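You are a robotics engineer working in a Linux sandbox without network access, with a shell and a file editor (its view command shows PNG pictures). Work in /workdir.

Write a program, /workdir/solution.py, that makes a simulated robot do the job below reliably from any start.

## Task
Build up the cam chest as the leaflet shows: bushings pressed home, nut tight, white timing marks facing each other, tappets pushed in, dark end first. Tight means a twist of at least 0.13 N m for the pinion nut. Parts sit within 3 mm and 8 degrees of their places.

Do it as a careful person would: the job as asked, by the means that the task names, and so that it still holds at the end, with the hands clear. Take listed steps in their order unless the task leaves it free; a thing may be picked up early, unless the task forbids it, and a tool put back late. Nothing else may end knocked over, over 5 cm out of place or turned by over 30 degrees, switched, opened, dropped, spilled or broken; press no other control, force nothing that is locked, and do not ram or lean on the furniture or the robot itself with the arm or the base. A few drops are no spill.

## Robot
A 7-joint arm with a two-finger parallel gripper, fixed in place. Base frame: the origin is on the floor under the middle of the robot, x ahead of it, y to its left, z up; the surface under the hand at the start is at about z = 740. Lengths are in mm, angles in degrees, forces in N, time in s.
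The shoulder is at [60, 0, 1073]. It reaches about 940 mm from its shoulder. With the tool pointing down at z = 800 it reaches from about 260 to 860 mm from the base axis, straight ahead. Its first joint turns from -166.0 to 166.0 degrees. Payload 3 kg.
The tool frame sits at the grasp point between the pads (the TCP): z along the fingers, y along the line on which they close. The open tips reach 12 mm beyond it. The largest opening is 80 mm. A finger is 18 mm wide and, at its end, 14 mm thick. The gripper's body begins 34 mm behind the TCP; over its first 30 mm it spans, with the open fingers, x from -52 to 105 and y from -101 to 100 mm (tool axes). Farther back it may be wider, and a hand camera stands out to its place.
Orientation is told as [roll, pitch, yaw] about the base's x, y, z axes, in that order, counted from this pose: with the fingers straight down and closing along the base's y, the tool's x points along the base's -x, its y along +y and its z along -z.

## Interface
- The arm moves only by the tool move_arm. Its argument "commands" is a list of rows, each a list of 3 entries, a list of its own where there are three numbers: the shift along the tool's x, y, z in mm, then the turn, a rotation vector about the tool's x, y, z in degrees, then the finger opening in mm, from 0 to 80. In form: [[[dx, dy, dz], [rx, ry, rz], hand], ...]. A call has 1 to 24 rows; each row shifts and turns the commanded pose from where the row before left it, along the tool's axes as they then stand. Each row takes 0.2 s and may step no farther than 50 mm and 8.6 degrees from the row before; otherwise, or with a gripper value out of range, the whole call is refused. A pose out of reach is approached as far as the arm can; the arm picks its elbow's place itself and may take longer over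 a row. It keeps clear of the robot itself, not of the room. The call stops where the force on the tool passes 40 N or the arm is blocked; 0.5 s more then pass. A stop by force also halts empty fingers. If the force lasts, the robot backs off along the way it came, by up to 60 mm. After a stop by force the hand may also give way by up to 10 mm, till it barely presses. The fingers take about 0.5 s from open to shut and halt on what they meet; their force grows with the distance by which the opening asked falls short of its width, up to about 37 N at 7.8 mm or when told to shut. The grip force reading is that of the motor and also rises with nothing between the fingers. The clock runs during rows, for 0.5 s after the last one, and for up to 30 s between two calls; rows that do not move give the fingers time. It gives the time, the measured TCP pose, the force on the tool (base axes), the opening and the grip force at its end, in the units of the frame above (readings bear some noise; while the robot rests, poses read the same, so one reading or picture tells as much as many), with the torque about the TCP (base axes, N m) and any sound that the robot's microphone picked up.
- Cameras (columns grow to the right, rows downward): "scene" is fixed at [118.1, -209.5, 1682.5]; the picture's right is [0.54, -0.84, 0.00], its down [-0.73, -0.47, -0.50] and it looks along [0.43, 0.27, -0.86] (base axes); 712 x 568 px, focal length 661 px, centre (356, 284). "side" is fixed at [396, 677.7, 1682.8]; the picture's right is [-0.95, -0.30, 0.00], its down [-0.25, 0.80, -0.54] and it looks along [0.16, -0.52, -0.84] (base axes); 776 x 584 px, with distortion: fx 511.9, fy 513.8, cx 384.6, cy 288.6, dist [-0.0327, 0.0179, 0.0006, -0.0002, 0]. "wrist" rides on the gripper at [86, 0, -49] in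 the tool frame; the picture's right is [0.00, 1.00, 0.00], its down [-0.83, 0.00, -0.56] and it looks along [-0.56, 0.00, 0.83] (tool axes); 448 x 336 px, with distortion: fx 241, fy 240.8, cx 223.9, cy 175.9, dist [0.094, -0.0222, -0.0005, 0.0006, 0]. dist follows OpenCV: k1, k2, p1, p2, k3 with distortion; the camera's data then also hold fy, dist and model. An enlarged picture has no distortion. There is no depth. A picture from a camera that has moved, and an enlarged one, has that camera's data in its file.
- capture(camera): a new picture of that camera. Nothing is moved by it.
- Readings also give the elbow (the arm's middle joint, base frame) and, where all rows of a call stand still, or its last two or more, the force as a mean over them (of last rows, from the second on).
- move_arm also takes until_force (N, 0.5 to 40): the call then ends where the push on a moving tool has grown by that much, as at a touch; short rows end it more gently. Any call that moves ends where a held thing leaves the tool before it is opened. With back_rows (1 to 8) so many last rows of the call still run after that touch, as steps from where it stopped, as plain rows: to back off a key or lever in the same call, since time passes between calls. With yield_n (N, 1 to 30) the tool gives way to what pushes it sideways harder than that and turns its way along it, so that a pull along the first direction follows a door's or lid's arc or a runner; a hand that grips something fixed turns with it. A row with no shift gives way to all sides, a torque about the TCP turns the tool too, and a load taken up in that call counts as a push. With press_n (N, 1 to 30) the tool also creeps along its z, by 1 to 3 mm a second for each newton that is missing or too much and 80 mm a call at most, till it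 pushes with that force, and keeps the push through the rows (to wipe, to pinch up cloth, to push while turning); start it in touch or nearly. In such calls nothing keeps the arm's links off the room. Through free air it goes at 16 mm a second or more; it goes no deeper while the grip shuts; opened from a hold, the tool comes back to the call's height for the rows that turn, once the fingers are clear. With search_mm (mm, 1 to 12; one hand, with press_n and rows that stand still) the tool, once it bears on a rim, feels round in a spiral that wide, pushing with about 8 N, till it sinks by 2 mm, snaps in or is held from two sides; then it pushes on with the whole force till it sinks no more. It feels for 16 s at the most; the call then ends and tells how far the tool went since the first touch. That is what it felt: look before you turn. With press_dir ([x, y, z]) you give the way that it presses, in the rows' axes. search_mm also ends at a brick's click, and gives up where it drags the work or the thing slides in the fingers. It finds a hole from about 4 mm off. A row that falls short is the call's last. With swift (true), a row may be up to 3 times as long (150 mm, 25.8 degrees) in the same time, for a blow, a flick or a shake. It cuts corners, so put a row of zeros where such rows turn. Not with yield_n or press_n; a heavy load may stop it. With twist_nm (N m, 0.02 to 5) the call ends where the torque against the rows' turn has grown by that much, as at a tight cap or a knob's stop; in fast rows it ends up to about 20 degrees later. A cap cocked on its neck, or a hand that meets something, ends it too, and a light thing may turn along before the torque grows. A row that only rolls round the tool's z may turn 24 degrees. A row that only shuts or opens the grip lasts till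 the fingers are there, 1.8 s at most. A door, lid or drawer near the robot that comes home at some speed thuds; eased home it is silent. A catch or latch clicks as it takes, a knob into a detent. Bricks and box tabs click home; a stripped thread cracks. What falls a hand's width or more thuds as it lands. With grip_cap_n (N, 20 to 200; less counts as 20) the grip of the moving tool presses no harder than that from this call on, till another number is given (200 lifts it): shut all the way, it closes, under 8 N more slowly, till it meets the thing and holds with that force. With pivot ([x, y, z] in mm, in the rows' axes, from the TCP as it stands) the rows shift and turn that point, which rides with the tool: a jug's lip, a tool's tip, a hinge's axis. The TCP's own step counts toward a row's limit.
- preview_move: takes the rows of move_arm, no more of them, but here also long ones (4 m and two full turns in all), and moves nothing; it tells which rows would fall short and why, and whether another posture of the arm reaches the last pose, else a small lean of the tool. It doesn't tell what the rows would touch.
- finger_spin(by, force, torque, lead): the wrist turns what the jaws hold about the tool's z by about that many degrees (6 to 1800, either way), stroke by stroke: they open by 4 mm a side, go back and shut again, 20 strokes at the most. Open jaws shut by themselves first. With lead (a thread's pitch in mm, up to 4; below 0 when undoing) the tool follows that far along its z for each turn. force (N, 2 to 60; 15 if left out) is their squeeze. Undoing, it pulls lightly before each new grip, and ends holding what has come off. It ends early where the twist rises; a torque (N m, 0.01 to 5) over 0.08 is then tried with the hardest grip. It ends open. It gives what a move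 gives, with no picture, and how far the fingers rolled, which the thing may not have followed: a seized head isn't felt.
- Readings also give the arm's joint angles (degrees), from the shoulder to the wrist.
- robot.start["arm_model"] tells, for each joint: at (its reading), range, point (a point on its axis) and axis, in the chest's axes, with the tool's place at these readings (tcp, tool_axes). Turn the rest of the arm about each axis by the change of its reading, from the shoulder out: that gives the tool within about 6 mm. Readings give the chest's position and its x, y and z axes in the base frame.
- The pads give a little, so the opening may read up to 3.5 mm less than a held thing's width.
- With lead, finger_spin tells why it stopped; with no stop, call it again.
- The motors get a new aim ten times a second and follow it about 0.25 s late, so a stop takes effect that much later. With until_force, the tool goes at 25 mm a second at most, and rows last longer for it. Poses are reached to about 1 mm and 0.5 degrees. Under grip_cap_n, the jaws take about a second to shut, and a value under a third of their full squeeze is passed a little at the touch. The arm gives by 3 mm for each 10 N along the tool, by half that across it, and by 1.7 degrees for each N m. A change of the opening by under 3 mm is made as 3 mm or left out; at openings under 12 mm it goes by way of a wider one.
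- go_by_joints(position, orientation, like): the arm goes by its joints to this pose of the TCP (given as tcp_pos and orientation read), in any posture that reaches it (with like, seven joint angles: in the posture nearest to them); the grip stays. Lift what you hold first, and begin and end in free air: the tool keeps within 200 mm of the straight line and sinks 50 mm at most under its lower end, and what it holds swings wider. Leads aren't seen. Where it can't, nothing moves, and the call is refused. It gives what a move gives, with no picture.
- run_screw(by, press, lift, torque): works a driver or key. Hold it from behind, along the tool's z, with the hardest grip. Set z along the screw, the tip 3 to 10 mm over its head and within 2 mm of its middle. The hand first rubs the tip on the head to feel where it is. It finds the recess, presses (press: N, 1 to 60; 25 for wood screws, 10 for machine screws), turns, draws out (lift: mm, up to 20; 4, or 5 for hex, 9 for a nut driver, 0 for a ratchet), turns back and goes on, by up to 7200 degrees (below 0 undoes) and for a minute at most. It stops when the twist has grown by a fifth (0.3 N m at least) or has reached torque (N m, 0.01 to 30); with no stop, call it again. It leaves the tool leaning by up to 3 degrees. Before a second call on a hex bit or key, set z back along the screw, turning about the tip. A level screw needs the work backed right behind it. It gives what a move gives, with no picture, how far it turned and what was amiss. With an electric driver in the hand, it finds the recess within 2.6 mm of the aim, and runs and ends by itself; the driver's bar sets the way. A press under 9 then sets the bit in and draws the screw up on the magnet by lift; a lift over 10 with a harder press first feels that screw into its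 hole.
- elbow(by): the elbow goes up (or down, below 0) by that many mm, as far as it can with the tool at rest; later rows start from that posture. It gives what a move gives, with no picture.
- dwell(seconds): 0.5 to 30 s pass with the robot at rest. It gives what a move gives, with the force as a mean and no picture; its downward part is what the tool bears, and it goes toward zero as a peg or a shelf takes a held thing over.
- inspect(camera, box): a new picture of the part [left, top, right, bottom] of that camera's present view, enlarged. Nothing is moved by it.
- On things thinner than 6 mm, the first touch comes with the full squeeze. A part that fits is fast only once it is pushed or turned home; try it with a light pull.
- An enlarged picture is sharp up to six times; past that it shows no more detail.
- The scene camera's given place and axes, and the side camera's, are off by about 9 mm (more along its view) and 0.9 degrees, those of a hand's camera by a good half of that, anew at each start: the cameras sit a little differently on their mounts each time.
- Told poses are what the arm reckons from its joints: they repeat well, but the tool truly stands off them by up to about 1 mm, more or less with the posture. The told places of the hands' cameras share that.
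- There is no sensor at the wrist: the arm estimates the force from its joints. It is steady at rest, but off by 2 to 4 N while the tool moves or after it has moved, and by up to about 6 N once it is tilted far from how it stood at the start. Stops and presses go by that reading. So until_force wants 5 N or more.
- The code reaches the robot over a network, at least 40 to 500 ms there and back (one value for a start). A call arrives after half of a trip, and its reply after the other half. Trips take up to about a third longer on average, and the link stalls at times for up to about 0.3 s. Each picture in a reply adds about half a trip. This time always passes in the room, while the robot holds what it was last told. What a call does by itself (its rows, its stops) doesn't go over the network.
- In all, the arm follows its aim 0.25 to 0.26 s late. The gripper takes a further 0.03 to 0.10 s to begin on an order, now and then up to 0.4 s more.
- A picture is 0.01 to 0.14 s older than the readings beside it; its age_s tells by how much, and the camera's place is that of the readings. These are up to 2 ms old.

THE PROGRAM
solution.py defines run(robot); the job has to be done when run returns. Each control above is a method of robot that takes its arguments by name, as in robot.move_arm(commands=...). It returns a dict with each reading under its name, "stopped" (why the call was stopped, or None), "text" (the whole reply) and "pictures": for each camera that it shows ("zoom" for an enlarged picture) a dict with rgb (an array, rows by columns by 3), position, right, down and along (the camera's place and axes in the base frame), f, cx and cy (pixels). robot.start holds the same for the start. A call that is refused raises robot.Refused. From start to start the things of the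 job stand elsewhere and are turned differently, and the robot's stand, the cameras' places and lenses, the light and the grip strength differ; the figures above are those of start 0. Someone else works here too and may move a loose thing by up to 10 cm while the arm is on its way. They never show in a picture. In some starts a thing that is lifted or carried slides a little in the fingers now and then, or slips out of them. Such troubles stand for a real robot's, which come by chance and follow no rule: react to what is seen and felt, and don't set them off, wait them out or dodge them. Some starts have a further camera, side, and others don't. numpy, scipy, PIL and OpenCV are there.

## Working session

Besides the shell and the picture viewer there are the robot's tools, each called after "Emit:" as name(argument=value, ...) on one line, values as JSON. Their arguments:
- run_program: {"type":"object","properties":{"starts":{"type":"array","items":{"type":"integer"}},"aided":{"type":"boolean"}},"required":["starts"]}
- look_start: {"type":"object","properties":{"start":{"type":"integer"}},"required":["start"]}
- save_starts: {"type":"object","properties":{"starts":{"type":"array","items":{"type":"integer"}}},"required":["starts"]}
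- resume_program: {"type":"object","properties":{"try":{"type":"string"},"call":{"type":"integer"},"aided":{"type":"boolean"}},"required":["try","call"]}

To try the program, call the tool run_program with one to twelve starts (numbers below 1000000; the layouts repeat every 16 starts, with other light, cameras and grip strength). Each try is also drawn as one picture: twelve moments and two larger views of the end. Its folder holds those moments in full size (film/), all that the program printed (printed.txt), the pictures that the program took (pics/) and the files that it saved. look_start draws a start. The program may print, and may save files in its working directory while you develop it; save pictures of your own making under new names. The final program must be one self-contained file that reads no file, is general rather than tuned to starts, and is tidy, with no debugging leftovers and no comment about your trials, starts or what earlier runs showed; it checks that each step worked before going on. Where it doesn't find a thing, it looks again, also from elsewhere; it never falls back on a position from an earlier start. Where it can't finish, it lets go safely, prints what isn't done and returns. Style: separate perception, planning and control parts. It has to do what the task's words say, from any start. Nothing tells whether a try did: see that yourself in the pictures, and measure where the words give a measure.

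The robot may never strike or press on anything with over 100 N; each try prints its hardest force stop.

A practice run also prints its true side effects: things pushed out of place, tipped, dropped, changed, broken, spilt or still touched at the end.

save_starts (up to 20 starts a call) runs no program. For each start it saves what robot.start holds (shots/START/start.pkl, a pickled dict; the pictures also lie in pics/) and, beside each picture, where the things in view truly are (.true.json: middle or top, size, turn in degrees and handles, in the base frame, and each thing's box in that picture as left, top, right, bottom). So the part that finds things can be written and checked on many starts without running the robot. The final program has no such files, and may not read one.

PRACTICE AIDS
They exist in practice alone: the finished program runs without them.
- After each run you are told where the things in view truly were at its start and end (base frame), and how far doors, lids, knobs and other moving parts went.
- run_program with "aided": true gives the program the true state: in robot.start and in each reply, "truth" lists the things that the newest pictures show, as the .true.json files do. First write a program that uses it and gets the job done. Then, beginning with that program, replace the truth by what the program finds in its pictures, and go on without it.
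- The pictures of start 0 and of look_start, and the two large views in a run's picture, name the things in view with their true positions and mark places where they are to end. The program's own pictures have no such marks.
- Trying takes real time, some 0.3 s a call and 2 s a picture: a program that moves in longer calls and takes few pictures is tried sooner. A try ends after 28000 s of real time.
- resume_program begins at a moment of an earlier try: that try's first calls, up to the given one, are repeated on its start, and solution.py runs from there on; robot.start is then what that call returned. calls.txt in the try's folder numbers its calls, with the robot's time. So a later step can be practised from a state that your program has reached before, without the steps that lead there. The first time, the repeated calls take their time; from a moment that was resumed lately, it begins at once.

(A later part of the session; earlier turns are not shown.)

```bash
cd /workdir && cat src/e_control.py
```

```text
# ======================================================================================
# Control
# ======================================================================================

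class Mishap(Exception):
    """Something didn't go as planned."""


class Refusal(Mishap):
    """The robot refused a call, and nothing has moved."""


class Arm:
    """The robot's controls, in terms of true poses. `aim` follows the commanded pose, from which the rows count."""

    def __init__(self, robot, rig):
        self.robot, self.rig = robot, rig
        self.reading, self.lens = robot.start, robot.start["pictures"]["wrist"]
        self.aim, self.asked_opening = self.pose, 80.0

    @property
    def told(self):
        turned = Rotation.from_euler("xyz", self.reading["orientation"], degrees=True)
        return Pose(self.reading["tcp_pos"], turned.as_matrix() @ DOWN)

    @property
    def pose(self):
        return self.rig.correction(self.joints) @ self.told

    @property
    def joints(self):
        return np.array(self.reading["joint angles"], float)

    @property
    def opening(self):
        return self.reading["opening"]

    def call(self, control, aim=None, **arguments):
        """Works a control that should end at some aim. False if the call was stopped."""
        try:
            self.reading = getattr(self.robot, control)(**arguments)
        except self.robot.Refused as refusal:
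            raise Refusal(f"the robot refused a move: {refusal}") from None
        self.aim = self.pose if self.reading["stopped"] or aim is None else aim.towards(self.pose, 0.25)
        return not self.reading["stopped"]

    def follow(self, goal, step, **guards):
        """Goes straight towards a pose, by rows of at most that many mm. False if it was stopped on the way."""
        start = self.aim
        count = int(max(norm(goal.p - start.p) / step, norm(turn_of(start.R.T @ goal.R)) / 6)) + 1
        for first in range(0, count, 24):
            poses = [start.towards(goal, (i + 1) / count) for i in range(first, min(count, first + 24))]
            rows = [[a.local(b.p).tolist(), turn_of(a.R.T @ b.R).tolist(), self.asked_opening]
                    for a, b in itertools.pairwise([self.aim, *poses])]
            if not self.call("move_arm", poses[-1], commands=rows, **guards):
                return False
        return True

    def line(self, goal, step=30):
        """Goes straight to a pose through free air."""
        if not self.follow(goal, step):
            raise Mishap(f"the arm was stopped: {self.reading['stopped']}")

    def feel(self, goal, step=1.2, force=7):
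        """Goes slowly towards a pose till it touches something. Gives the distance that is left."""
        way = unit(goal.p - self.aim.p)
        arrived = self.follow(goal, step, until_force=force)
        left = (goal.p - self.pose.p) @ way
        if not arrived:
            self.aim = goal.shifted(-left * way)
        return left

    def settle(self, goal):
        """Repeats an aim till the arm, which sticks a little, is at just that height."""
        for _ in range(5):
            if abs(self.pose.p[2] - goal.p[2]) > 0.45:
                self.line(goal)

    def jump(self, pose, joints):
        told = self.rig.correction(joints).inverse() @ pose
        orientation = Rotation.from_matrix(told.R @ DOWN).as_euler("xyz", degrees=True).tolist()
        if not self.call("go_by_joints", pose, position=told.p.tolist(), orientation=orientation, like=joints.tolist()):
            raise Mishap(f"the arm was stopped: {self.reading['stopped']}")

    def set_opening(self, opening):
        if opening != self.asked_opening:
            self.asked_opening = float(opening)
            self.line(self.aim)

    def spin(self, by, torque, lead):
        """Screws on what is between the fingers. True once it holds that torque."""
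        self.call("finger_spin", by=by, force=25, torque=torque, lead=lead)
        self.asked_opening = self.opening
        return "rose to the torque" in self.reading["text"]

    def zoom(self, pixel, factor):
        """An enlarged picture round that pixel of the hand camera."""
        size = vec(*self.lens["rgb"].shape[1::-1])
        half = size / 2 / factor
        middle = np.clip(pixel, half, size - half)
        reply = self.robot.inspect(camera="wrist", box=np.r_[middle - half, middle + half].tolist())
        view = View(reply["pictures"]["zoom"], self.rig, self.joints, self.opening)
        self.rig.note_camera(self.told.inverse() @ view.told)
        return view

    def view(self, point, width):
        """A picture that shows about so many mm round a point."""
        local = (self.pose @ self.rig.told_camera @ self.rig.mount).local(point)
        distortion = vec(*self.lens.get("dist", np.zeros(5)))
        flat = cv2.projectPoints(local[None], np.zeros(3), np.zeros(3), np.eye(3), distortion)[0].ravel()
        factor = self.lens["rgb"].shape[1] / self.lens["f"] * local[2] / width
        return self.zoom(vec(self.lens["cx"], self.lens["cy"]) + self.lens["f"] * flat, np.clip(factor, 1.15, 6))

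    def close_up(self, part):
        return self.view(part.middle, 45 + 1.7 * max(part.kind.length, 2 * part.kind.radius))

    def quarters(self):
        """The hand camera's whole view, in four enlarged pictures."""
        rows, columns = self.lens["rgb"].shape[:2]
        return [self.zoom(corner, 1.85) for corner in itertools.product((0, columns), (0, rows))]


class Worker:
    """Moves the arm about the scene."""

    def __init__(self, arm, planner):
        self.arm, self.planner, self.scene = arm, planner, planner.scene

    def travel(self, goal, load=()):
        """Goes through free air to a pose, with the elbow up."""
        route = self.planner.route(self.arm.joints, goal, round(self.arm.opening), load)
        if route is None:
            raise Mishap("there is no clear way to the next pose")
        for pose, joints in route:
            self.swing_to(pose, joints)

    def swing_to(self, pose, joints):
        """Goes straight by the joints.

        The robot would leave or refuse a way that bulges or sags much, so such a one is gone by halves.
        """
        start, halfway = self.arm.pose, (self.arm.joints + joints) / 2
        between = self.planner.kinematics.forward(halfway)[0]
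        if norm(between.p - (start.p + pose.p) / 2) < 110 and between.p[2] > min(start.p[2], pose.p[2]) - 25:
            with suppress(Refusal):
                return self.arm.jump(pose, joints)
        if np.abs(joints - halfway).max() < 10:
            return self.arm.line(pose, 10)
        self.swing_to(between, halfway)
        return self.swing_to(pose, joints)

    def reaches(self, goal):
        try:
            self.travel(goal)
        except Mishap:
            return False
        return True

    def rise(self):
        self.arm.line(self.planner.hover(self.arm.aim))

    def approach(self, goal, step):
        """Goes to a pose just over the work: straight if it is near, else by way of free air."""
        aim = self.arm.aim
        if norm(goal.p - aim.p) > 70 or angle_between(goal.R[:, 1], aim.R[:, 1]) > 15:
            self.rise()
            self.travel(self.planner.hover(goal))
            self.arm.line(goal.raised(24))
        self.arm.line(goal, step)


class Scout(Worker):
    """Carries the camera round the bench and keeps the scene up to date. Patience: how many looks may be in vain."""

    visited, patience = (), 36

    def find_chest(self):
        for station in self.planner.lookouts():
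            if self.reaches(station):
                view = self.arm.zoom((0, 0), 1)
                if pose := spot_chest(self.scene.chest.kind, view, self.scene.bench):
                    return pose
        raise Mishap("the cam chest can't be seen")

    def calibrate_on(self, views):
        chest = self.scene.chest
        chest.pose, support = calibrate(chest.kind, chest.pose, views, self.arm.rig)
        if support < 0.5:
            raise Mishap("the cam chest can't be measured")

    def measure_chest(self):
        """Finds the chest's exact pose and the rig's errors. Gives the views that it took for this."""
        chest, rig = self.scene.chest, self.arm.rig
        chest.pose = self.find_chest()
        views, sightings = [], []
        for station in self.planner.chest_stations():
            if self.reaches(station):
                wide = self.arm.view(chest.pose @ vec(10, 0, 60), 500)
                sightings.append((wide, spot_chest(chest.kind, wide, self.scene.bench)))
                views += [self.arm.view(chest.pose @ vec(10, y, 60), 210) for y in (-60, 60)]
        chest.pose = calibrate_roughly(chest.kind, chest.pose, [sighting for sighting in sightings if sighting[1]], rig)
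        self.calibrate_on(views)
        balance_white(chest.kind, chest.pose, views, rig)
        return views

    def sweep_bench(self):
        return [view for _ in filter(self.reaches, self.planner.survey_stations()) for view in self.arm.quarters()]

    def survey(self):
        close, views = self.measure_chest(), self.sweep_bench()
        self.calibrate_on(close + views)
        self.scene.find_fixtures(views)
        self.take_stock(views)

    def look_round(self, place, wide=False):
        """Views of a place from three sides."""
        self.arm.set_opening(80)
        views = []
        for _ in itertools.islice(filter(self.reaches, self.planner.stations_round(place, 280 if wide else 220)), 3):
            views += self.arm.quarters() if wide else [self.arm.view(place, 170)]
        return views

    def take_stock(self, views, place=None, radius=0):
        """Looks for the missing parts in the views, and from close by where these leave a doubt."""
        scene = self.scene
        doubts = (part.middle for part in Finder(scene, views, place, radius).take_stock()
                  if scene.missing(part.kind) and all(norm(part.middle - visited) > 30 for visited in self.visited))
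        for doubt in itertools.islice(doubts, 1 + sum(map(scene.missing, NEEDED))):
            self.visited += (doubt,)
            Finder(scene, self.look_round(doubt), doubt).take_stock()

    def ever_wider(self, place):
        """Sets of views to search, each with a place and the radius round it that is gone through thoroughly."""
        in_chest, on_trays = self.planner.nooks()
        close = self.look_round(place)
        self.scene.recount(close)
        yield close, place, 0
        yield close, place, 80
        wide = self.look_round(place, wide=True)
        yield wide, place, 0
        yield from ((self.look_round(nook), nook, 80) for nook in in_chest)
        yield self.sweep_bench(), None, 0
        yield wide, place, 160
        on_trays.sort(key=lambda nook: norm(nook - place))
        yield from ((self.look_round(nook), nook, 60) for nook in on_trays[:4])

    def search(self, kind, place):
        """Looks for a missing part, and for any that it has knocked away, beginning at the place where it was last."""
        scene, self.visited = self.scene, ()
        lacking = {other: scene.missing(other) - (other is kind) for other in NEEDED}
        for look in self.ever_wider(place):
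            self.take_stock(*look)
            if self.patience == 0 or all(scene.missing(other) <= count for other, count in lacking.items()):
                return
            self.patience -= 1

    def part_in(self, step):
        """The part that is in a step's place or nearly, if any, as seen from here or else from three other sides."""
        part, way = Thing(step.kind, step.home), step.short + 14
        views = [self.arm.close_up(part)]
        seen = self.scene.lined_up(part, way, views)
        if step.is_home(seen) and self.scene.shows_timing(seen, views):
            return seen
        return self.scene.lined_up(part, way, self.look_round(step.home @ (step.kind.length * EZ)))


class Fitter(Worker):
    """Handles the parts.

    `move` is the one that it works on, `hold` the part's pose in the tool's frame while it is held, and `place` where
    the part was last known to be free.
    """

    move = hold = place = None

    @property
    def held(self):
        return Thing(self.move.part.kind, self.arm.pose @ self.hold)

    def carry(self, goal):
        """Carries the held part to 25 mm over a pose. Gives how far its leading end has moved in the fingers."""
        arm, before, tool = self.arm, self.hold, goal.raised(25) @ self.hold.inverse()
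        load = [self.hold @ solid.skin(10) for solid in self.move.part.kind.solids]
        outset, *stops = self.planner.low_way(arm.joints, arm.aim, tool, round(arm.opening), load)
        arm.line(outset)
        if self.check_hold() < 2:
            for stop in stops:
                self.travel(stop, load)
            arm.line(tool)
            self.check_hold()
        return norm(self.hold.p - before.p)

    def look_at(self, part):
        view = self.arm.close_up(part)
        if self.scene.showing(part, [view]) and not self.scene.still_there(part, [view]):
            raise Mishap(f"the {part.kind.name} isn't where it was")
        return view

    def gauge(self, tool, opening):
        """Feels for a shim's top with the fingertips. Gives the pose in which they clasp it, but not its rest."""
        arm = self.arm
        arm.set_opening(18)
        arm.line(tool.raised(7), 6)
        if not 2 < arm.feel(tool.raised(-3), 0.7, 6) < 8:
            raise Mishap("the shim can't be felt")
        top = arm.pose.p[2] - tool.p[2]
        arm.line(tool.raised(top + 4), 3)
        arm.set_opening(opening)
        return tool.raised(top - 2)

    def pick(self, move):
        """Takes a part, after a last look at it from above and from close by."""
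        arm, part, grip = self.arm, move.part, move.grip
        self.move, self.place = move, part.middle
        self.travel(self.planner.hover(move.standoff))
        arm.set_opening(grip.opening)
        above = self.look_at(part)
        arm.line(move.standoff)
        seen = self.scene.refit(part, [above, self.look_at(part)])
        tool = move.tool.shifted(seen.pose @ grip.point - part.pose @ grip.point)
        is_fine = part.kind is SHIM and move.bite < 1 and abs(seen.pose.axis[2]) > 0.999 and not grip.skew
        if is_fine:
            tool = self.gauge(tool, grip.opening)
        if arm.feel(tool, 3) > 2 and arm.feel(tool) > 2:
            self.planner.blocked.append(tool)
            raise Mishap(f"the fingers met something on the way to the {part.kind.name}")
        if is_fine:
            arm.settle(tool)
        arm.set_opening(0)
        if abs(arm.opening - grip.width) > 3.5 + abs(grip.skew) / 6:
            raise Mishap(f"the fingers shut to {arm.opening} mm on the {part.kind.name}")
        self.move, self.hold = replace(move, part=seen, tool=tool), grip.clamped(arm.pose.inverse() @ seen.pose)
        arm.line(arm.aim.raised(22), 6)

    def drag(self, move):
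        """Slides a part along with the shut fingertips, which bear on it by the give of the arm."""
        arm, part = self.arm, move.part
        self.move, self.place = move, part.middle
        self.travel(self.planner.hover(move.tool))
        self.look_at(part)
        arm.set_opening(0)
        arm.line(move.tool.raised(60))
        if arm.feel(move.tool.raised(6), 4) > 2 or arm.feel(move.tool.raised(-16)) > 19:
            raise Mishap(f"the fingers met something on the way to the {part.kind.name}")
        arm.line(arm.aim.raised(-2))
        start = arm.aim
        for shift in move.way:
            self.place = part.middle + shift
            if arm.feel(start.shifted(shift), 3, 20) > 4:
                break
        arm.line(arm.aim.raised(22), 6)
        self.rise()

    def has_slipped(self):
        """Whether the fingers have shut on nothing. The part is then to be looked for under them."""
        if self.hold and self.arm.opening < self.move.grip.width / 2:
            self.hold, self.place = None, vec(*self.held.middle[:2], self.scene.bench + 20)
        return self.hold is None

    def check_hold(self):
        """Sees how the part sits in the fingers now. Gives how far its leading end has moved in them."""
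        if self.has_slipped():
            raise Mishap(f"the {self.move.part.kind.name} slipped out of the fingers")
        before, view = self.hold, self.arm.close_up(self.held)
        screens = self.scene.screens() + self.scene.parts_solids()
        self.hold = sight_in_hand(self.held.kind, before, self.move.grip.point, view, screens)
        return norm(self.hold.p - before.p)

    def release(self):
        self.place, self.hold = self.held.middle, None
        self.arm.set_opening(self.move.grip.opening)
        self.arm.line(self.arm.aim.shifted(-24 * self.arm.aim.axis), 8)

    def put_down(self, target):
        """Sets the held part down at a pose on the bench or on a tray."""
        if not any(self.carry(target) < 2 for _ in range(3)):
            raise Mishap(f"the {self.held.kind.name} sits badly in the fingers")
        self.arm.feel(target @ self.hold.inverse())
        self.release()
        self.rise()

    def back_out(self):
        """After a mishap, ends with the hand empty and high. A part that is still held is put aside,
        and failing that it is lowered onto whatever is under it."""
        arm = self.arm
        for attempt in range(4):
            try:
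                arm.line(arm.aim)
                if self.has_slipped():
                    arm.set_opening(max(arm.asked_opening, min(80, arm.opening + 6)))
                elif attempt > 1:
                    arm.feel(arm.aim.raised(self.scene.bench - arm.aim.p[2]), 3)
                    self.release()
                arm.line(arm.aim.raised(24), 8)
                if self.hold:
                    tool = self.move.part.pose @ self.move.grip.clamped(self.hold).inverse()
                    self.put_down(self.planner.resting_place(replace(self.move, tool=tool)))
                self.rise()
                return
            except Mishap as mishap:
                print(f"While backing out, {mishap}")
        raise Mishap("the hand can't get clear")

    def offer(self, step):
        """Brings the held part to the mouth of its place. Gives the goal that it is lined up with."""
        obstacles = Obstacles(self.scene.solids())
        for _ in range(4):
            goal = self.planner.best_goal(step, self.hold, self.move.grip, obstacles, (0, 1.5, 3))
            if goal is None:
                break
            mouth = step.mouth(goal)
            if self.carry(mouth) < 2:
                tool = mouth @ self.hold.inverse()
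                if self.arm.feel(tool, 5, 10) > 5 and self.arm.feel(tool) > 5:
                    raise Mishap(f"something is in the {step.kind.name}'s way")
                return goal
        raise Mishap(f"the {step.kind.name} sits badly in the fingers")

    def ease_in(self, goal):
        """Slides the held part along its axis to a goal. Where it catches, it is eased off and tried a little aside."""
        left = self.arm.feel(goal @ self.hold.inverse())
        for nudge in NUDGES:
            if left < 1.5 or self.has_slipped():
                return
            tool = goal @ nudge @ self.hold.inverse()
            self.arm.line(tool.shifted((left + 2) * goal.axis), 1.5)
            left = self.arm.feel(tool)

    def slide_in(self, step):
        for _ in range(3):
            goal = self.offer(step)
            mouth = self.arm.aim
            self.ease_in(goal)
            self.check_hold()
            if goal.local(self.held.pose.p)[2] < 3:
                return
            self.arm.line(mouth, 4)
        raise Mishap(f"the {step.kind.name} doesn't go in")

    def press_bushing(self, step):
        """Presses on the flange with the tips of the fingers."""
        arm = self.arm
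        top = self.planner.upright(step.home @ ((BUSHING.length + FINGER_TIP) * EZ), 12, arm.aim)
        arm.set_opening(12)
        for force in (30, 36):
            self.approach(top.raised(12), 4)
            arm.feel(top.raised(-17), 1.25, force)
            if arm.pose.p[2] < top.p[2] + 1.5 and "snap" in arm.reading.get("heard", ""):
                return
        if arm.pose.p[2] > top.p[2] + 1.5:
            raise Mishap("the bushing doesn't go home")

    def tighten_nut(self, step):
        """Spins the nut down its thread, with the fingers following it, till it is tight."""
        arm, opening = self.arm, GRIPS[NUT][0].opening
        seated = self.planner.upright(step.home @ ((FINGER_TIP + 6) * EZ), opening, arm.aim)
        if self.hold:
            self.place, self.hold = step.home.p, None
            arm.spin(720, NUT_TORQUE, NUT_LEAD)
        else:
            arm.set_opening(opening)
            self.approach(seated.raised(24), 8)
        stops = 0
        for _ in range(8):
            arm.feel(Pose(seated.p, swing(arm.aim.axis, -EZ) @ arm.aim.R))
            stops = stops + 1 if arm.spin(900, NUT_TORQUE, 0.1) else 0
            if stops == 2:
                return
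        raise Mishap("the nut doesn't get tight")

    def push_tappet(self, step):
        """Pushes on the tappet's end with the side of the shut fingers till it meets its cam."""
        arm, out = self.arm, step.home.axis
        end = hand_down(step.home @ ((TAPPET.length + 9) * EZ) + 6 * EZ, heading(-out))
        start = end.shifted((step.short + 16) * out)
        self.approach(start.raised(24), 15)
        arm.set_opening(0)
        if arm.feel(start, 4) < 3:
            for _ in range(2):
                arm.feel(end.shifted(-6 * out), 2, 8)
            arm.line(arm.aim.shifted(14 * out))

    FINISHES = {BUSHING: press_bushing, NUT: tighten_nut, TAPPET: push_tappet}

    def finish(self, step):
        """Drives home a part that doesn't drop into its place."""
        if step.kind in self.FINISHES:
            self.FINISHES[step.kind](self, step)
        self.rise()

    def carry_out(self, step, move):
        if isinstance(move, Drag):
            self.drag(move)
        elif move.final:
            self.pick(move)
            self.slide_in(step)
            if step.kind is not NUT:
                self.release()
            self.finish(step)
        else:
            self.pick(move)
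            self.put_down(move.target)

    def manages(self, action, step, *arguments):
        """Whether an action went through. If it didn't, the hand backs out."""
        try:
            action(step, *arguments)
            return True
        except Mishap as mishap:
            print(f"{step.name}: {mishap}")
            self.back_out()
            return False
```

```bash
cd /workdir && diff -ru dev/bak/src_ctx13a src | grep -v '^ ' | head -220
```

```text
diff -ru dev/bak/src_ctx13a/c_perception.py src/c_perception.py
--- dev/bak/src_ctx13a/c_perception.py	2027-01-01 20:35:43.883722187 +0000
+++ src/c_perception.py	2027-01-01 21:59:20.400597267 +0000
@@ -500,14 +500,14 @@
-def has_its_colour(kind, pose, views):
+def has_its_colour(kind, pose, views, screens):
-        pixels = view.project(unhidden(placed(spots, pose), view.camera.p, view.fingers)[:, 0])
+        pixels = view.project(unhidden(placed(spots, pose), view.camera.p, [*view.fingers, *screens])[:, 0])
@@ -517,7 +517,7 @@
-    return min(1.0, np.minimum(shares, 0.55).sum() / 0.8) * (1.0 if has_its_colour(kind, pose, views) else 0.5)
+    return min(1.0, np.minimum(shares, 0.55).sum() / 0.8) * (1 if has_its_colour(kind, pose, views, screens) else 0.5)
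@@ -572,8 +572,18 @@
+    def covers(self, part):
+        """The fitted gears and shims that overhang a part: the nearest first, and a shim before its gear."""
+        def aside(other):
+            return norm((other.middle - part.middle)[:2])
+
+        return sorted((other for other in reversed(self.fitted) if other.kind in (SHIM, *GEARS.values())
+                       and aside(other) < 60 and other.middle[2] > part.middle[2] + 10 > self.bench + Chest.FLOOR),
+                      key=lambda other: round(aside(other)))
+
-        self.loose.remove(min(self.loose, key=lambda known: norm(known.middle - part.middle)))
+        gone = min(self.loose + self.fitted, key=lambda known: norm(known.middle - part.middle))
+        (self.loose if gone in self.loose else self.fitted).remove(gone)
diff -ru dev/bak/src_ctx13a/d_planning.py src/d_planning.py
--- dev/bak/src_ctx13a/d_planning.py	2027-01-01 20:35:43.883873387 +0000
+++ src/d_planning.py	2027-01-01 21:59:20.401386787 +0000
@@ -142,13 +142,15 @@
+    Leeway: the room round the hand. Rub: the share of its size by which a dragged part may brush against things.
-    HOVER, LEEWAYS = 200, (6, 3)
+    HOVER, TOLERANCES = 200, ((6, 0.08), (3, 0.22))
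-        self.tried, self.blocked, self.leeway = [], [], self.LEEWAYS[0]
+        self.tried, self.blocked = [], []
+        self.leeway, self.rub = self.TOLERANCES[0]
@@ -292,7 +294,7 @@
-        worth = room.clip(0, 100) + 0.5 * inland.clip(0, 170) - 0.3 * (np.abs(reach - 520) - 90).clip(0)
+        worth = room.clip(0, 75) + 0.5 * inland.clip(0, 170) - 0.3 * (np.abs(reach - 520) - 90).clip(0)
@@ -341,7 +343,7 @@
-        lying, core = settled(kind, part.pose.raised(0.5), tilt), skin + 0.08 * (part.middle - skin) + 1.5 * EZ
+        lying, core = settled(kind, part.pose.raised(0.5), tilt), skin + self.rub * (part.middle - skin) + 1.5 * EZ
@@ -419,7 +421,7 @@
-        What has fallen into the chest comes first.
+        What has fallen into the chest comes first, even if parts that are fitted have to come out again for it.
@@ -431,21 +433,29 @@
+        def freeing(part, *covers):
+            return self.staging(part, None, all_but(part, *covers)) or self.dragging(part, all_but(part, *covers))
+
+        def uncovering(part):
+            covers = self.scene.covers(part)
+            return self.staging(covers[0], None, all_but(covers[0])) if covers and freeing(part, *covers) else None
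+
-        yield from (self.staging(part, None, all_but(part)) for part in fallen if part.kind is not step.kind)
+        yield from (freeing(part) or uncovering(part) for part in fallen if part.kind is not step.kind)
+        yield from map(uncovering, parts)
-        for leeway in self.LEEWAYS:
-            self.leeway = leeway
+        for tolerance in self.TOLERANCES:
+            self.leeway, self.rub = tolerance
diff -ru dev/bak/src_ctx13a/f_job.py src/f_job.py
--- dev/bak/src_ctx13a/f_job.py	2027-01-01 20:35:43.884008127 +0000
+++ src/f_job.py	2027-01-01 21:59:20.401494317 +0000
@@ -38,21 +38,34 @@
-def do_step(step, scout, fitter):
+def make_move(step, scout, fitter):
+    """Makes one move for a step, and sees what has come of it."""
-    planner.forget_failures()
-    for _ in range(MOVES_PER_STEP):
-        move = planner.plan(step) or plan_afresh(step, scout)
-        missing = scene.missing(move.part.kind)
-        scene.forget(move.part)
-        finished = fitter.manages(fitter.carry_out, step, move)
-        if move.final and norm((fitter.place - step.home.p)[:2]) < 90 and see_home(step, finished, scout, fitter):
-            scene.fitted.append(Thing(step.kind, step.home))
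-            return
-        planner.tried.append(move.tool)
-        if scene.missing(move.part.kind) > missing:
-            scout.search(move.part.kind, fitter.place)
-    raise Mishap(f"the {step.name} has been tried too often")
+    move = planner.plan(step) or plan_afresh(step, scout)
+    missing = scene.missing(move.part.kind)
+    scene.forget(move.part)
+    finished = fitter.manages(fitter.carry_out, step, move)
+    planner.tried.append(move.tool)
+    if move.final and norm((fitter.place - step.home.p)[:2]) < 90 and see_home(step, finished, scout, fitter):
+        scene.fitted.append(Thing(step.kind, step.home))
+        planner.forget_failures()
+    elif scene.missing(move.part.kind) > missing:
+        scout.search(move.part.kind, fitter.place)
+
+
+def open_steps(scene):
+    """The steps whose parts aren't in, in their order."""
+    return [step for step in leaflet_steps(scene.chest.pose)
+            if all(norm(part.pose.p - step.home.p) > 1 for part in scene.fitted)]
+
+
+def build_up(scout, fitter):
+    moves = Counter()
+    while step := first(open_steps(scout.scene)):
+        if moves[step.name] == MOVES_PER_STEP:
+            raise Mishap(f"the {step.name} has been tried too often")
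+        moves[step.name] += 1
+        make_move(step, scout, fitter)
@@ -61,9 +74,7 @@
-        for step in leaflet_steps(scene.chest.pose):
-            do_step(step, scout, fitter)
+        build_up(scout, fitter)
-        undone = [step.name for step in leaflet_steps(scene.chest.pose)[len(scene.fitted):]]
-        print(f"Stopped, as {mishap}. Not done: {', '.join(undone)}.")
+        print(f"Stopped, as {mishap}. Not done: {', '.join(step.name for step in open_steps(scene))}.")
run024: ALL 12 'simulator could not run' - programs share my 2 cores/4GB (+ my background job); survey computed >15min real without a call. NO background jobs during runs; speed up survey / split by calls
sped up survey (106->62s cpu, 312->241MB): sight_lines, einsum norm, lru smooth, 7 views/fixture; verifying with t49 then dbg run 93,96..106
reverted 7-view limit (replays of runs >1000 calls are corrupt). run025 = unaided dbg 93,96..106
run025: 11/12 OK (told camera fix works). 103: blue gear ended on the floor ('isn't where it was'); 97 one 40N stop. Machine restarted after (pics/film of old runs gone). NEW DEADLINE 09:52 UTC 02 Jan
```

```bash
cd /workdir && sed -n 470,721p src/c_perception.py
```

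```text
def hunch_at(kind, tilt, view, pixel, ground, reach=12):
    """The resting pose near that pixel that agrees best with one view, and its score."""
    axes, anchor = rest_axes(kind, tilt), kind.face[1] * EZ if kind.colour in PAINTS else kind.middle
    rise = ((axes[0] @ anchor)[2] - kind.lowest(axes[0])) * EZ
    spot = ground.hit(view.camera.p - rise, view.rays(pixel)) + rise
    scale = view.scale(spot)
    steps = np.arange(-int(reach * scale), int(reach * scale) + 1, 2 if scale * kind.radius > 22 else 1)
    shifts = np.stack(np.meshgrid(steps, steps), -1).reshape(-1, 2)
    best = (-1.0, None)
    for R in axes:
        _, pixels, normals = view.trace(kind, Pose(spot - R @ anchor, R))
        every = 1 + len(pixels) // 90
        scores = view.agreement(pixels[::every], normals[::every], shifts)
        if scores.max() > best[0]:
            best = (scores.max(), Pose(view.onto_level(pixel + shifts[scores.argmax()], spot[2]) - R @ anchor, R))
    return best


def sweep(kind, pose, view, views, screens, bench):
    """Slides a pose found in one view along its line of sight till the other views agree best with it."""
    middle = pose @ kind.middle
    sight = view.camera.p - middle
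    lifts = np.arange(max(-24, round(bench - pose.p[2] - kind.lowest(pose.R)) - 6), 46)[:, None] * sight / sight[2]
    scores, count = np.zeros(len(lifts)), 0.5
    for other in views:
        if norm(other.told.p - view.told.p) > 20 and other.sees(middle, 8, screens):
            _, pixels, normals = other.trace(kind, pose)
            scores += other.agreement(pixels, normals, other.project(middle + lifts) - other.project(middle))
            count += 1
    best = (scores - 0.002 * np.abs(lifts[:, 2])).argmax()
    return scores[best] / count, pose.shifted(lifts[best])


def has_its_colour(kind, pose, views, screens):
    """Whether the part's face has its colour in half of the views. Tipped metal mirrors the bench, so it passes."""
    if kind.colour not in PAINTS and pose.axis[2] < 0.7:
        return True
    votes = []
    for view in views:
        spots = unhidden(ring((kind.face[1] + 0.1) * EZ, kind.face[0]), pose.local(view.camera.p), kind.solids)
        pixels = view.project(unhidden(placed(spots, pose), view.camera.p, [*view.fingers, *screens])[:, 0])
        if view.shows(pixels).sum() > 5:
            colour = np.median(view.sample(pixels[view.shows(pixels)][None]), 1, keepdims=True)
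            votes += [colour_mask(colour / view.rig.white, kind.colour).item()] * bool(colour.max() < 250)
    return 2 * sum(votes) >= len(votes)


def credit(kind, pose, views, screens):
    """How far a fit's support can be trusted: fully only if several views show much of the part, in its colour."""
    shares = [len(view.trace(kind, pose, screens)[0]) / len(kind.edges(pose.local(view.camera.p))) for view in views]
    return min(1.0, np.minimum(shares, 0.55).sum() / 0.8) * (1 if has_its_colour(kind, pose, views, screens) else 0.5)


def make_out(kind, pose, views, screens):
    """A part that is thought to be at about that pose, with as much support as can be trusted."""
    part = fit_part(kind, pose, views, screens)
    if kind is PINION:
        part = fit_part(kind, marked_side(kind, part.pose, views, screens), views, screens)
    elif kind in (BUSHING, TAPPET):
        rival = fit_part(kind, placed_along(kind, part.pose, views), views, screens)
        part = max(part, rival, key=lambda fit: fit.support)
    return replace(part, support=part.support * credit(kind, part.pose, views, screens))


def balance_white(chest, pose, views, rig):
    """Takes the bare metal between the chest's coloured patches as grey."""
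    spots = pose @ np.array([seat @ vec(-48.3, y, chest.BLOCK_TOP) for seat in chest.SEATS.values() for y in (-14, 14)])
    colours = np.vstack([view.sample(view.project(spots)[None])[0][[view.sees(spot) for spot in spots]]
                         for view in views])
    rig.white = np.median(colours / colours.max(1, keepdims=True).clip(1), 0)


class Ground:
    """What a lost part may have come down on: the bench, the chest and the parts that are in it."""

    def __init__(self, scene):
        self.levels = scene.bench + np.arange(104, -1, -2)
        self.obstacles = Obstacles([solid for thing in (scene.chest, *scene.fitted) for solid in thing.solids])

    def hit(self, start, way=-EZ):
        points = start + np.outer((self.levels - start[2]) / min(way[2], -1e-3), way)
        return points[np.r_[(self.obstacles.distances(points[:-1]) == 0).any(0), True].argmax()]


class Scene:
    """What is known to be on the bench."""

    LOW, HIGH = (-280, -520), (330, 530)

    def __init__(self, chest):
        self.chest, self.fixtures, self.loose, self.fitted = chest, [], [], []

    @property
    def bench(self):
        return self.chest.pose.p[2]

    def missing(self, kind):
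        return NEEDED[kind] - sum(part.kind is kind for part in self.loose + self.fitted)

    def loose_ones(self, kind):
        return [part for part in self.loose if part.kind is kind]

    def is_in_chest(self, part):
        return self.chest.kind.SPACE.distance(self.chest.pose.local(part.middle)) < 0

    def covers(self, part):
        """The fitted gears and shims that overhang a part: the nearest first, and a shim before its gear."""
        def aside(other):
            return norm((other.middle - part.middle)[:2])

        return sorted((other for other in reversed(self.fitted) if other.kind in (SHIM, *GEARS.values())
                       and aside(other) < 60 and other.middle[2] > part.middle[2] + 10 > self.bench + Chest.FLOOR),
                      key=lambda other: round(aside(other)))

    def forget(self, part):
        gone = min(self.loose + self.fitted, key=lambda known: norm(known.middle - part.middle))
        (self.loose if gone in self.loose else self.fitted).remove(gone)

    def parts_solids(self, but=()):
        return [solid for part in self.loose + self.fitted if part not in but for solid in part.solids]

    def solids(self, but=()):
        return [solid for thing in (self.chest, *self.fixtures) for solid in thing.solids] + self.parts_solids(but)

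    def at_rest(self, part):
        """A fitted pose made square to the bench if it nearly is, and kept out of it."""
        pose, tilt = part.pose, angle_between(part.pose.axis, EZ)
        if abs(wrap(tilt, 90)) < 5:
            square = yawed(heading(pose.axis)) @ turn((tilt - wrap(tilt, 90)) * EY) @ EZ
            pose = pose.turned(swing(pose.axis, square), pose @ (part.kind.face[1] * EZ))
        return Thing(part.kind, pose.raised(max(0, self.bench - pose.p[2] - part.kind.lowest(pose.R))), part.support)

    def screens(self):
        """The large solids that may hide a part."""
        return [solid.moved(self.chest.pose) for solid in self.chest.kind.screens] + self.cards()

    def cards(self):
        return [thing.solids[0] for thing in self.fixtures if thing.kind is LEAFLET]

    def refit(self, part, views):
        """A part at the pose that fresh views give it."""
        screens = self.screens() + self.parts_solids(but=[part])
        return self.at_rest(fit_part(part.kind, part.pose, views, screens, (3, 3, 0.5, 2, 2, 6), spin_known=True))

    def showing(self, part, views):
        """The views that have a part's place in plain sight."""
        screens = self.screens() + self.parts_solids(but=[part])
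        return [view for view in views if view.sees(part.middle, 30, screens)]

    def still_there(self, part, views):
        seen = self.refit(part, views)
        return seen.support > Finder.PRESENT and norm(seen.middle - part.middle) < 4

    def recount(self, views):
        """Follows the trays that have been nudged, and forgets the parts whose places are seen empty."""
        self.fixtures = [follow_tray(thing, views, self.screens()) if thing.kind in TRAYS else thing
                         for thing in self.fixtures]
        self.loose = [part for part in self.loose
                      if len(near := self.showing(part, views)) < 2 or self.still_there(part, near)]

    def lined_up(self, part, way, views):
        """A part as the views show it in that place or up to some way out of it, or None."""
        kind, home, screens = part.kind, part.pose, self.screens() + self.parts_solids()
        freedom = (0.2, 0.2, 3, 0.5, 0.5, 6)
        seen = max((fit_part(kind, home @ Pose(out * EZ, yawed(spin)), views, screens, freedom, home, spin_known=True)
                    for out in np.arange(0, way, 4) for spin in kind.spins), key=lambda fit: fit.support)
        return seen if seen.support > Finder.PRESENT else None

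    def shows_timing(self, part, views):
        """Whether the views show a part's white marks, if it has any, where its pose has them."""
        if not part.kind.marks:
            return True
        seen = marks_seen(part.kind, part.pose, views, self.screens() + self.parts_solids())
        return any(seen) and all(seen)

    def find_fixtures(self, views):
        """Finds the leaflet and the trays, and the parts that lie in the trays' slots."""
        frame = self.chest.pose
        self.fixtures = [find_fixture(LEAFLET, views, frame, (120, -350), (350, 350), np.arange(-30, 30, 0.7))]
        for fixture in TRAYS:
            found = find_fixture(fixture, views, frame, self.LOW, self.HIGH, range(0, 180, 3), self.fixtures)
            self.fixtures.append(found)
            for pose in [found.pose @ slot for slot in fixture.slots]:
                near = [view for view in views if view.sees(pose.p)]
                part = fit_part(fixture.load, pose, near, freedom=(3, 3, 2, 3, 3, 3))
                if part.support > Finder.PRESENT:
                    self.loose.append(self.at_rest(part))


class Finder:
    """Looks in a set of views for the parts that a scene is missing: at the busy spots, and all round a place."""

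    SURE, PRESENT, DOUBTFUL = 0.41, 0.33, 0.2

    def __init__(self, scene, views, place=None, radius=0):
        self.scene, self.views, self.screens, self.ground = scene, views, scene.screens(), Ground(scene)
        self.hints = [(view, pixel) for view in views if place is not None
                      for pixel in spots_round(view, place, radius)]
        self.spots = {view: busy_spots(view, scene.bench + 10, self.screens) for view in views}
        self.pass_over(scene.parts_solids())

    def pass_over(self, solids):
        """Drops the busy spots that these solids account for."""
        for view, solid in itertools.product(self.views, solids):
            pixels = self.spots[view]
            self.spots[view] = pixels[~solid.hides(view.onto_level(pixels, self.scene.bench), view.camera.p, 7)]

    def leads(self, kind, tilt):
        if kind.colour in PAINTS and tilt < 80:
            return [(view, view.project(spot)) for view in self.views
                    for spot in colour_spots(view, kind.colour, self.scene.bench + 45, 150, 3500)
                    if view.sees(spot, 0, self.scene.cards())]
        return [(view, pixel) for view, pixels in self.spots.items() for pixel in pixels] + self.hints

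    def candidates(self, kind, tilt):
        """Parts of that kind that seem to rest with about that tilt, best supported first."""
        hunches = [(*hunch_at(kind, tilt, view, pixel, self.ground), view) for view, pixel in self.leads(kind, tilt)]
        swept = [(score, *sweep(kind, pose, view, self.views, self.screens, self.scene.bench))
                 for score, pose, view in sorted(hunches, key=lambda hunch: -hunch[0])[:60]]
        parts, screens = [], self.screens + self.scene.parts_solids()
        for _, _, pose in sorted(swept, key=lambda hunch: -hunch[0] - 1.5 * hunch[1]):
            middle = pose @ kind.middle
            earlier = [part.support for part in parts if norm(part.middle - middle) < 10]
            is_open = len(earlier) < 3 and max(earlier, default=0) < 0.48
            if len(parts) < 12 and is_open and not self.is_known(Thing(kind, pose)):
                near = [view for view in self.views if view.sees(middle, 5, self.screens)]
                parts.append(make_out(kind, pose, near, screens))
        return sorted(parts, key=lambda part: -part.support)

    def is_known(self, part):
        return any(known.kind is part.kind and norm(known.middle - part.middle) < 6
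                   for known in self.scene.loose + self.scene.fitted)

    def is_new(self, part):
        """Whether a part takes up room that nothing else does."""
        scene = self.scene
        solids = [*scene.chest.solids, *scene.parts_solids(), *(fixture.solids[0] for fixture in scene.fixtures)]
        room = min(2, part.kind.length - 4)
        return not self.is_known(part) and all(solid.distance(part.middle) > room for solid in solids)

    def take_stock(self):
        """Adds the missing parts that the views show beyond doubt to the scene, and gives the doubtful ones."""
        doubtful = []
        for rank, kind in itertools.product(range(5), NEEDED):
            if rank < len(kind.tilts) and self.scene.missing(kind):
                for part in self.candidates(kind, kind.tilts[rank]):
                    if part.support > self.SURE and self.scene.missing(kind) and self.is_new(part):
                        self.scene.loose.append(self.scene.at_rest(part))
                        self.pass_over(part.solids)
                    elif part.support > self.DOUBTFUL:
                        doubtful.append(part)
        return sorted(filter(self.is_new, doubtful), key=lambda part: -part.support)
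```

```bash
cd /workdir && cat dev/ed.py dev/t42.py dev/t43.py dev/t68.py dev/t66.py dev/two.sh dev/dr.sh dev/lib.py
```

```text
def sub(f,a,b):
    s=open(f).read(); assert s.count(a)==1,(f,a,s.count(a)); open(f,'w').write(s.replace(a,b))
A,B,C,D,E,F=('/workdir/src/'+n for n in('a_geometry.py','b_drawings.py','c_perception.py','d_planning.py','e_control.py','f_job.py'))
# plan the cases of cases.pkl
from why import *
from t39 import show
for i in map(int,sys.argv[1:]):
    sc,st,p,P,ob=case(i); cp=sc.chest.pose
    for _ in range(4):
        t=time.time(); mv=P.plan(st); print(i,show(mv,cp),'lee',P.leeway,'%.0fs'%(time.time()-t),flush=True)
        if not isinstance(mv,Drag): break
        sc.forget(mv.part); sc.loose.append(Thing(mv.part.kind,mv.part.pose.shifted(mv.way[-1])))
# collect dry-planned moves -> moves{L}.pkl
from lib import *
K=Kinematics(pickle.load(open('/workdir/shots/1/start.pkl','rb')))
def _th(t): return (t.kind.name,t.pose.p,t.pose.R,t.support)
def _sc(s): return dict(chest=(s.chest.pose.p,s.chest.pose.R),fix=[_th(t) for t in s.fixtures],loose=[_th(t) for t in s.loose],fitted=[_th(t) for t in s.fitted])
for k in map(int,sys.argv[1:]):
    sc=load_scene(k); P=Planner(K,sc); cp=sc.chest.pose; out=[]; t=time.time()
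    for st in leaflet_steps(cp):
        for i in range(5):
            mv=P.plan(st)
            if not mv: print('FAIL',k,st.name); break
            sc.forget(mv.part)
            if isinstance(mv,Drag): sc.loose.append(Thing(mv.part.kind,mv.part.pose.shifted(mv.way[-1]))); print('DRAG',k,st.name); continue
            goal=st.mouth(mv.target) if mv.final else mv.target
            out.append(dict(step=st.name,scene=_sc(sc),part=_th(mv.part),tool=(mv.tool.p,mv.tool.R),goal=(goal.p,goal.R),width=mv.grip.width,final=mv.final))
            if mv.final: break
            sc.loose.append(Thing(mv.part.kind,settled(mv.part.kind,mv.target,mv.tilt)))
        sc.fitted.append(Thing(st.kind,st.home))
    pickle.dump(out,open(f'moves{k}.pkl','wb')); print(k,len(out),round(time.time()-t),flush=True)
from lib import *
sc,view=clean_run(2033); cp=sc.chest.pose; S=leaflet_steps(cp); sc.fitted=[Thing(s.kind,s.home) for s in S[:11]]
for f in sc.fixtures:
    sc.loose+=[Thing(f.kind.load,f.pose@s) for s in f.kind.slots]
sc.loose.remove(sc.loose_ones(SHIM)[0])
true=Thing(SHIM,Pose((596,127,sc.bench+40)))
for ns,place,r in (((636,639,641),(606,100,760),0),((636,639,641),(606,100,760),80),((643,645,647),true.middle,0),((721,723,725),(600,110,800),80)):
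    V=[view(n) for n in ns]; scr=sc.screens()+sc.parts_solids()
    p=fit_part(SHIM,true.pose,V,scr); print(ns,'fit',dsc(sc,p),'shares',[round(len(v.trace(SHIM,p.pose,scr)[0])/len(SHIM.edges(p.pose.local(v.camera.p))),2) for v in V],'sees',[v.sees(p.middle,5,sc.screens()) for v in V],'colour',has_its_colour(SHIM,p.pose,V),'credit %.2f'%credit(SHIM,p.pose,V,scr))
    n=len(sc.loose); d=Finder(sc,V,np.array(place,float),r).take_stock(); print('   found',[dsc(sc,p) for p in sc.loose[n:]],'doubt',[dsc(sc,p) for p in d[:3]]); del sc.loose[n:]
# shim on the chest's floor: is there a move once the nearest gear is out?
from why import *
from t39 import show
def run(sc,p,tag):
    P=Planner(K,sc); cp=sc.chest.pose
    for _ in range(4):
        ob=Obstacles(sc.solids(but=[p])); mv=None
        for name,f in (('stage',lambda:P.staging(p,None,ob)),('drag',lambda:P.dragging(p,ob)),('fetch',lambda:P.fetching(p,MAKESHIFTS[1:],ob))):
            t=time.time(); mv=f(); print(tag,name,show(mv,cp),'%.0fs'%(time.time()-t),flush=True)
            if mv: break
        if not isinstance(mv,Drag): break
        sc.forget(p); p=Thing(p.kind,p.pose.shifted(mv.way[-1])); sc.loose.append(p)
for a in sys.argv[1:] if __name__=="__main__" else ():
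    i=int(a.rstrip('r')); sc,st,p,P,ob=case(i); cp=sc.chest.pose
    if a.endswith('r'): sc.forget(p); p=Thing(SHIM,cp@Pose((16,107,40))); sc.loose.append(p); sc.fitted=[t for t in sc.fitted if t.kind is not SHIM]
    g=min((t for t in sc.fitted if t.kind in GEARS.values()),key=lambda t:norm(t.middle-p.middle)); sc.fitted.remove(g)
    run(sc,p,a+' '+g.kind.name[:4])
#!/bin/bash
# two.sh "args1" "args2"
cd /workdir/dev; (OMP_NUM_THREADS=1 timeout 570 python3 -u $1 > /tmp/a.txt 2>&1 &  OMP_NUM_THREADS=1 timeout 570 python3 -u $2 > /tmp/b.txt 2>&1; wait); cat /tmp/a.txt /tmp/b.txt | sed -E 's/ +/ /g; s/\[ /[/g' | cut -c1-${3:-200}
#!/bin/bash
for r in /workdir/runs/$1*; do echo "== $(basename $r) $(tail -1 $r/out.txt)"; python3 - $r/out.txt <<'P'
import sys,re
for blk in open(sys.argv[1]).read().split('STEP ')[1:]:
    L=blk.split('\n'); o=[]; bad=False
    for l in L[1:]:
        if l.startswith('DROP'): o.append('D'+re.sub(r'[ .]+',',',l[l.index('['):]).replace('[,','[').replace(',]',']')); bad=True
        elif l.startswith('  stock'): m=re.findall(r'\((.*?)\)',l.split('|')[0]); o.append('('+';'.join(m)+')' if m else '.')
        elif l.startswith('  plan'): o.append('NONE' if 'None' in l else ('f' if 'final' in l else 'DRAG' if 'DRAG' in l else 's')+'E'*('END' in l)+'k'*('skew' in l))
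        elif l.startswith('GAVE'): o.append('GAVEUP'); bad=True
        elif l and not l.startswith((' ','SKIP','FINI','real','The cam')) and not l.endswith('dropped'): o.append('<'+l.split(': ')[-1].split(';')[0][-38:]+'>'); bad=True
    if bad: print(' ',L[0].split(' cpu')[0].replace(' cam',''),''.join(o).replace(' 0.',' .')[:420])
P
done
import glob,pickle,time,json,sys,os
for f in sorted(glob.glob('/workdir/src/[a-z]*.py')): exec(compile(open(f).read(),f,'exec'))
from mont import mont
np.set_printoptions(suppress=True,precision=2,linewidth=160)
K0=Kinematics(pickle.load(open('/workdir/shots/1/start.pkl','rb')))
def rig_of(D):
    m=Rig(K0); m.mount=Pose(*D['mount']); m.white=D.get('white',m.white); m.offsets=D.get('offsets',m.offsets); m.told_camera=Pose(*D['told']) if 'told' in D else m.told_camera; return m
def view_of(l,m):
    p,R=l['told']; return View(dict(rgb=cv2.imdecode(l['jpg'],1),position=p,right=R[:,0],down=R[:,1],along=R[:,2],f=l['f'],cx=l['centre'][0]+.5,cy=l['centre'][1]+.5),m,l.get('q',K0.at),l['opening'])
SURV=sorted(glob.glob('/workdir/runs/00[678]_start*'),key=lambda r:int(r.split('start')[1])%16)
def load(run):
    D=pickle.load(open(run+'/log.pkl','rb')); m=rig_of(D)
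    Vs=[View(l['pic'],m,K0.at,l['opening']) for l in D['log']]
    for v,l in zip(Vs,D['log']): v.tag=l['tag']
    cp=Pose(*D['chest'])
    if run in SURV: C=pickle.load(open('/workdir/dev/cal.pkl','rb'))[SURV.index(run)]; cp=Pose(*C['chest']); m.mount=Pose(*C['mount']); [v.locate() for v in Vs]; balance_white(Chest(),cp,[v for v in Vs if v.tag=='cal'],m)
    return Vs,D['log'],cp,m
def mosaic(Vs,cp,z,res,X=(-330,400),Y=(-560,600)):
    xs=np.arange(X[1],X[0],-res); ys=np.arange(Y[1],Y[0],-res)
    P=cp@np.stack([*np.meshgrid(xs,ys,indexing='ij'),np.full((len(xs),len(ys)),z)],-1)
    out=np.zeros(P.shape,np.uint8); best=np.full(P.shape[:2],1e9)
    for v in Vs:
        uv=v.project(P); d=norm((P-v.camera.p)[...,:2]); l=v.camera.local(P)
        ok=v.shows(uv)&(d<best)&~((l[...,1]/l[...,2]>.3)&(np.abs(l[...,0]/l[...,2])>.27))
        im=cv2.remap(v.rgb,uv.astype(np.float32),None,cv2.INTER_LINEAR); out[ok]=im[ok]; best[ok]=d[ok]
    return out
def overlay(v,things,k=1,crop=None,col=(0,255,255)):
    im=cv2.resize(v.rgb,None,fx=k,fy=k,interpolation=cv2.INTER_CUBIC)
    for t in things:
        for u,w in ((v.trace(t.kind,t.pose)[1]+.5)*k-.5).round().astype(int): im[w,u]=col
    if crop:
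        c=((v.project(things[0].middle)+.5)*k).astype(int); im=cv2.getRectSubPix(im,(crop,crop),(float(c[0])+.5,float(c[1])+.5))
    return im
KINDS={k.name:k for k in [*GEARS.values(),BUSHING,WORM,PINION,NUT,SHIM,TAPPET]}
FIX={f.name:f for f in [LEAFLET,*TRAYS]}
def load_scene(k):
    D=pickle.load(open(f'/workdir/dev/scene{k}.pkl','rb')); sc=Scene(Thing(Chest(),Pose(*D['chest'])))
    sc.fixtures=[Thing(FIX[n],Pose(p,R)) for n,p,R in D['fix']]; sc.loose=[sc.at_rest(Thing(KINDS[n],Pose(p,R))) for n,p,R in D['loose']]
    return sc
def load_run(run):
    D=pickle.load(open(sorted(glob.glob(f"/workdir/runs/{run}*"),key=len)[0]+'/log.pkl','rb')); m=rig_of(D); Vs=[]
    for i,l in enumerate(D['log']):
        v=view_of(l,m); v.n=i; v.call=l['call']; Vs.append(v)
    return Vs,D['ev']
def th(t): return Thing({**KINDS,**FIX}[t[0]],Pose(t[1],t[2]),t[3])
def scn(D):
    sc=Scene(Thing(Chest(),Pose(*D['chest']))); sc.fixtures,sc.loose,sc.fitted=([th(t) for t in D[k]] for k in('fix','loose','fitted')); return sc
def clean_run(n):
    """scene (fixtures only), view(k) for a clean run whose calibration t51.py has saved"""
    R=glob.glob('/workdir/runs/0*_start%s'%n)[0]; D=pickle.load(open('/workdir/dev/surveys/s026_%s.pkl'%n,'rb')); rig=rig_of(D)
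    sc=Scene(Thing(Chest(),Pose(*D['chest']))); sc.fixtures=[Thing(FIX[a],Pose(p,r)) for a,p,r,s in D['fix']]
    def view(k,op=80):
        f='%s/pics/%03d_zoom.json'%(R,k); pic=dict(json.load(open(f)),rgb=cv2.imread(f[:-4]+'png')[...,::-1].copy())
        q=K0.solve(View(pic,rig,K0.at,op).told@USUAL_CAMERA.inverse()); return View(pic,rig,K0.at if q is None else q,op)
    return sc,view
def dsc(sc,p): return '%s(%.0f,%.0f,%.0f t%d %.2f)'%(p.kind.name[:4],*sc.chest.pose.local(p.middle),angle_between(p.pose.axis,EZ),p.support)
```

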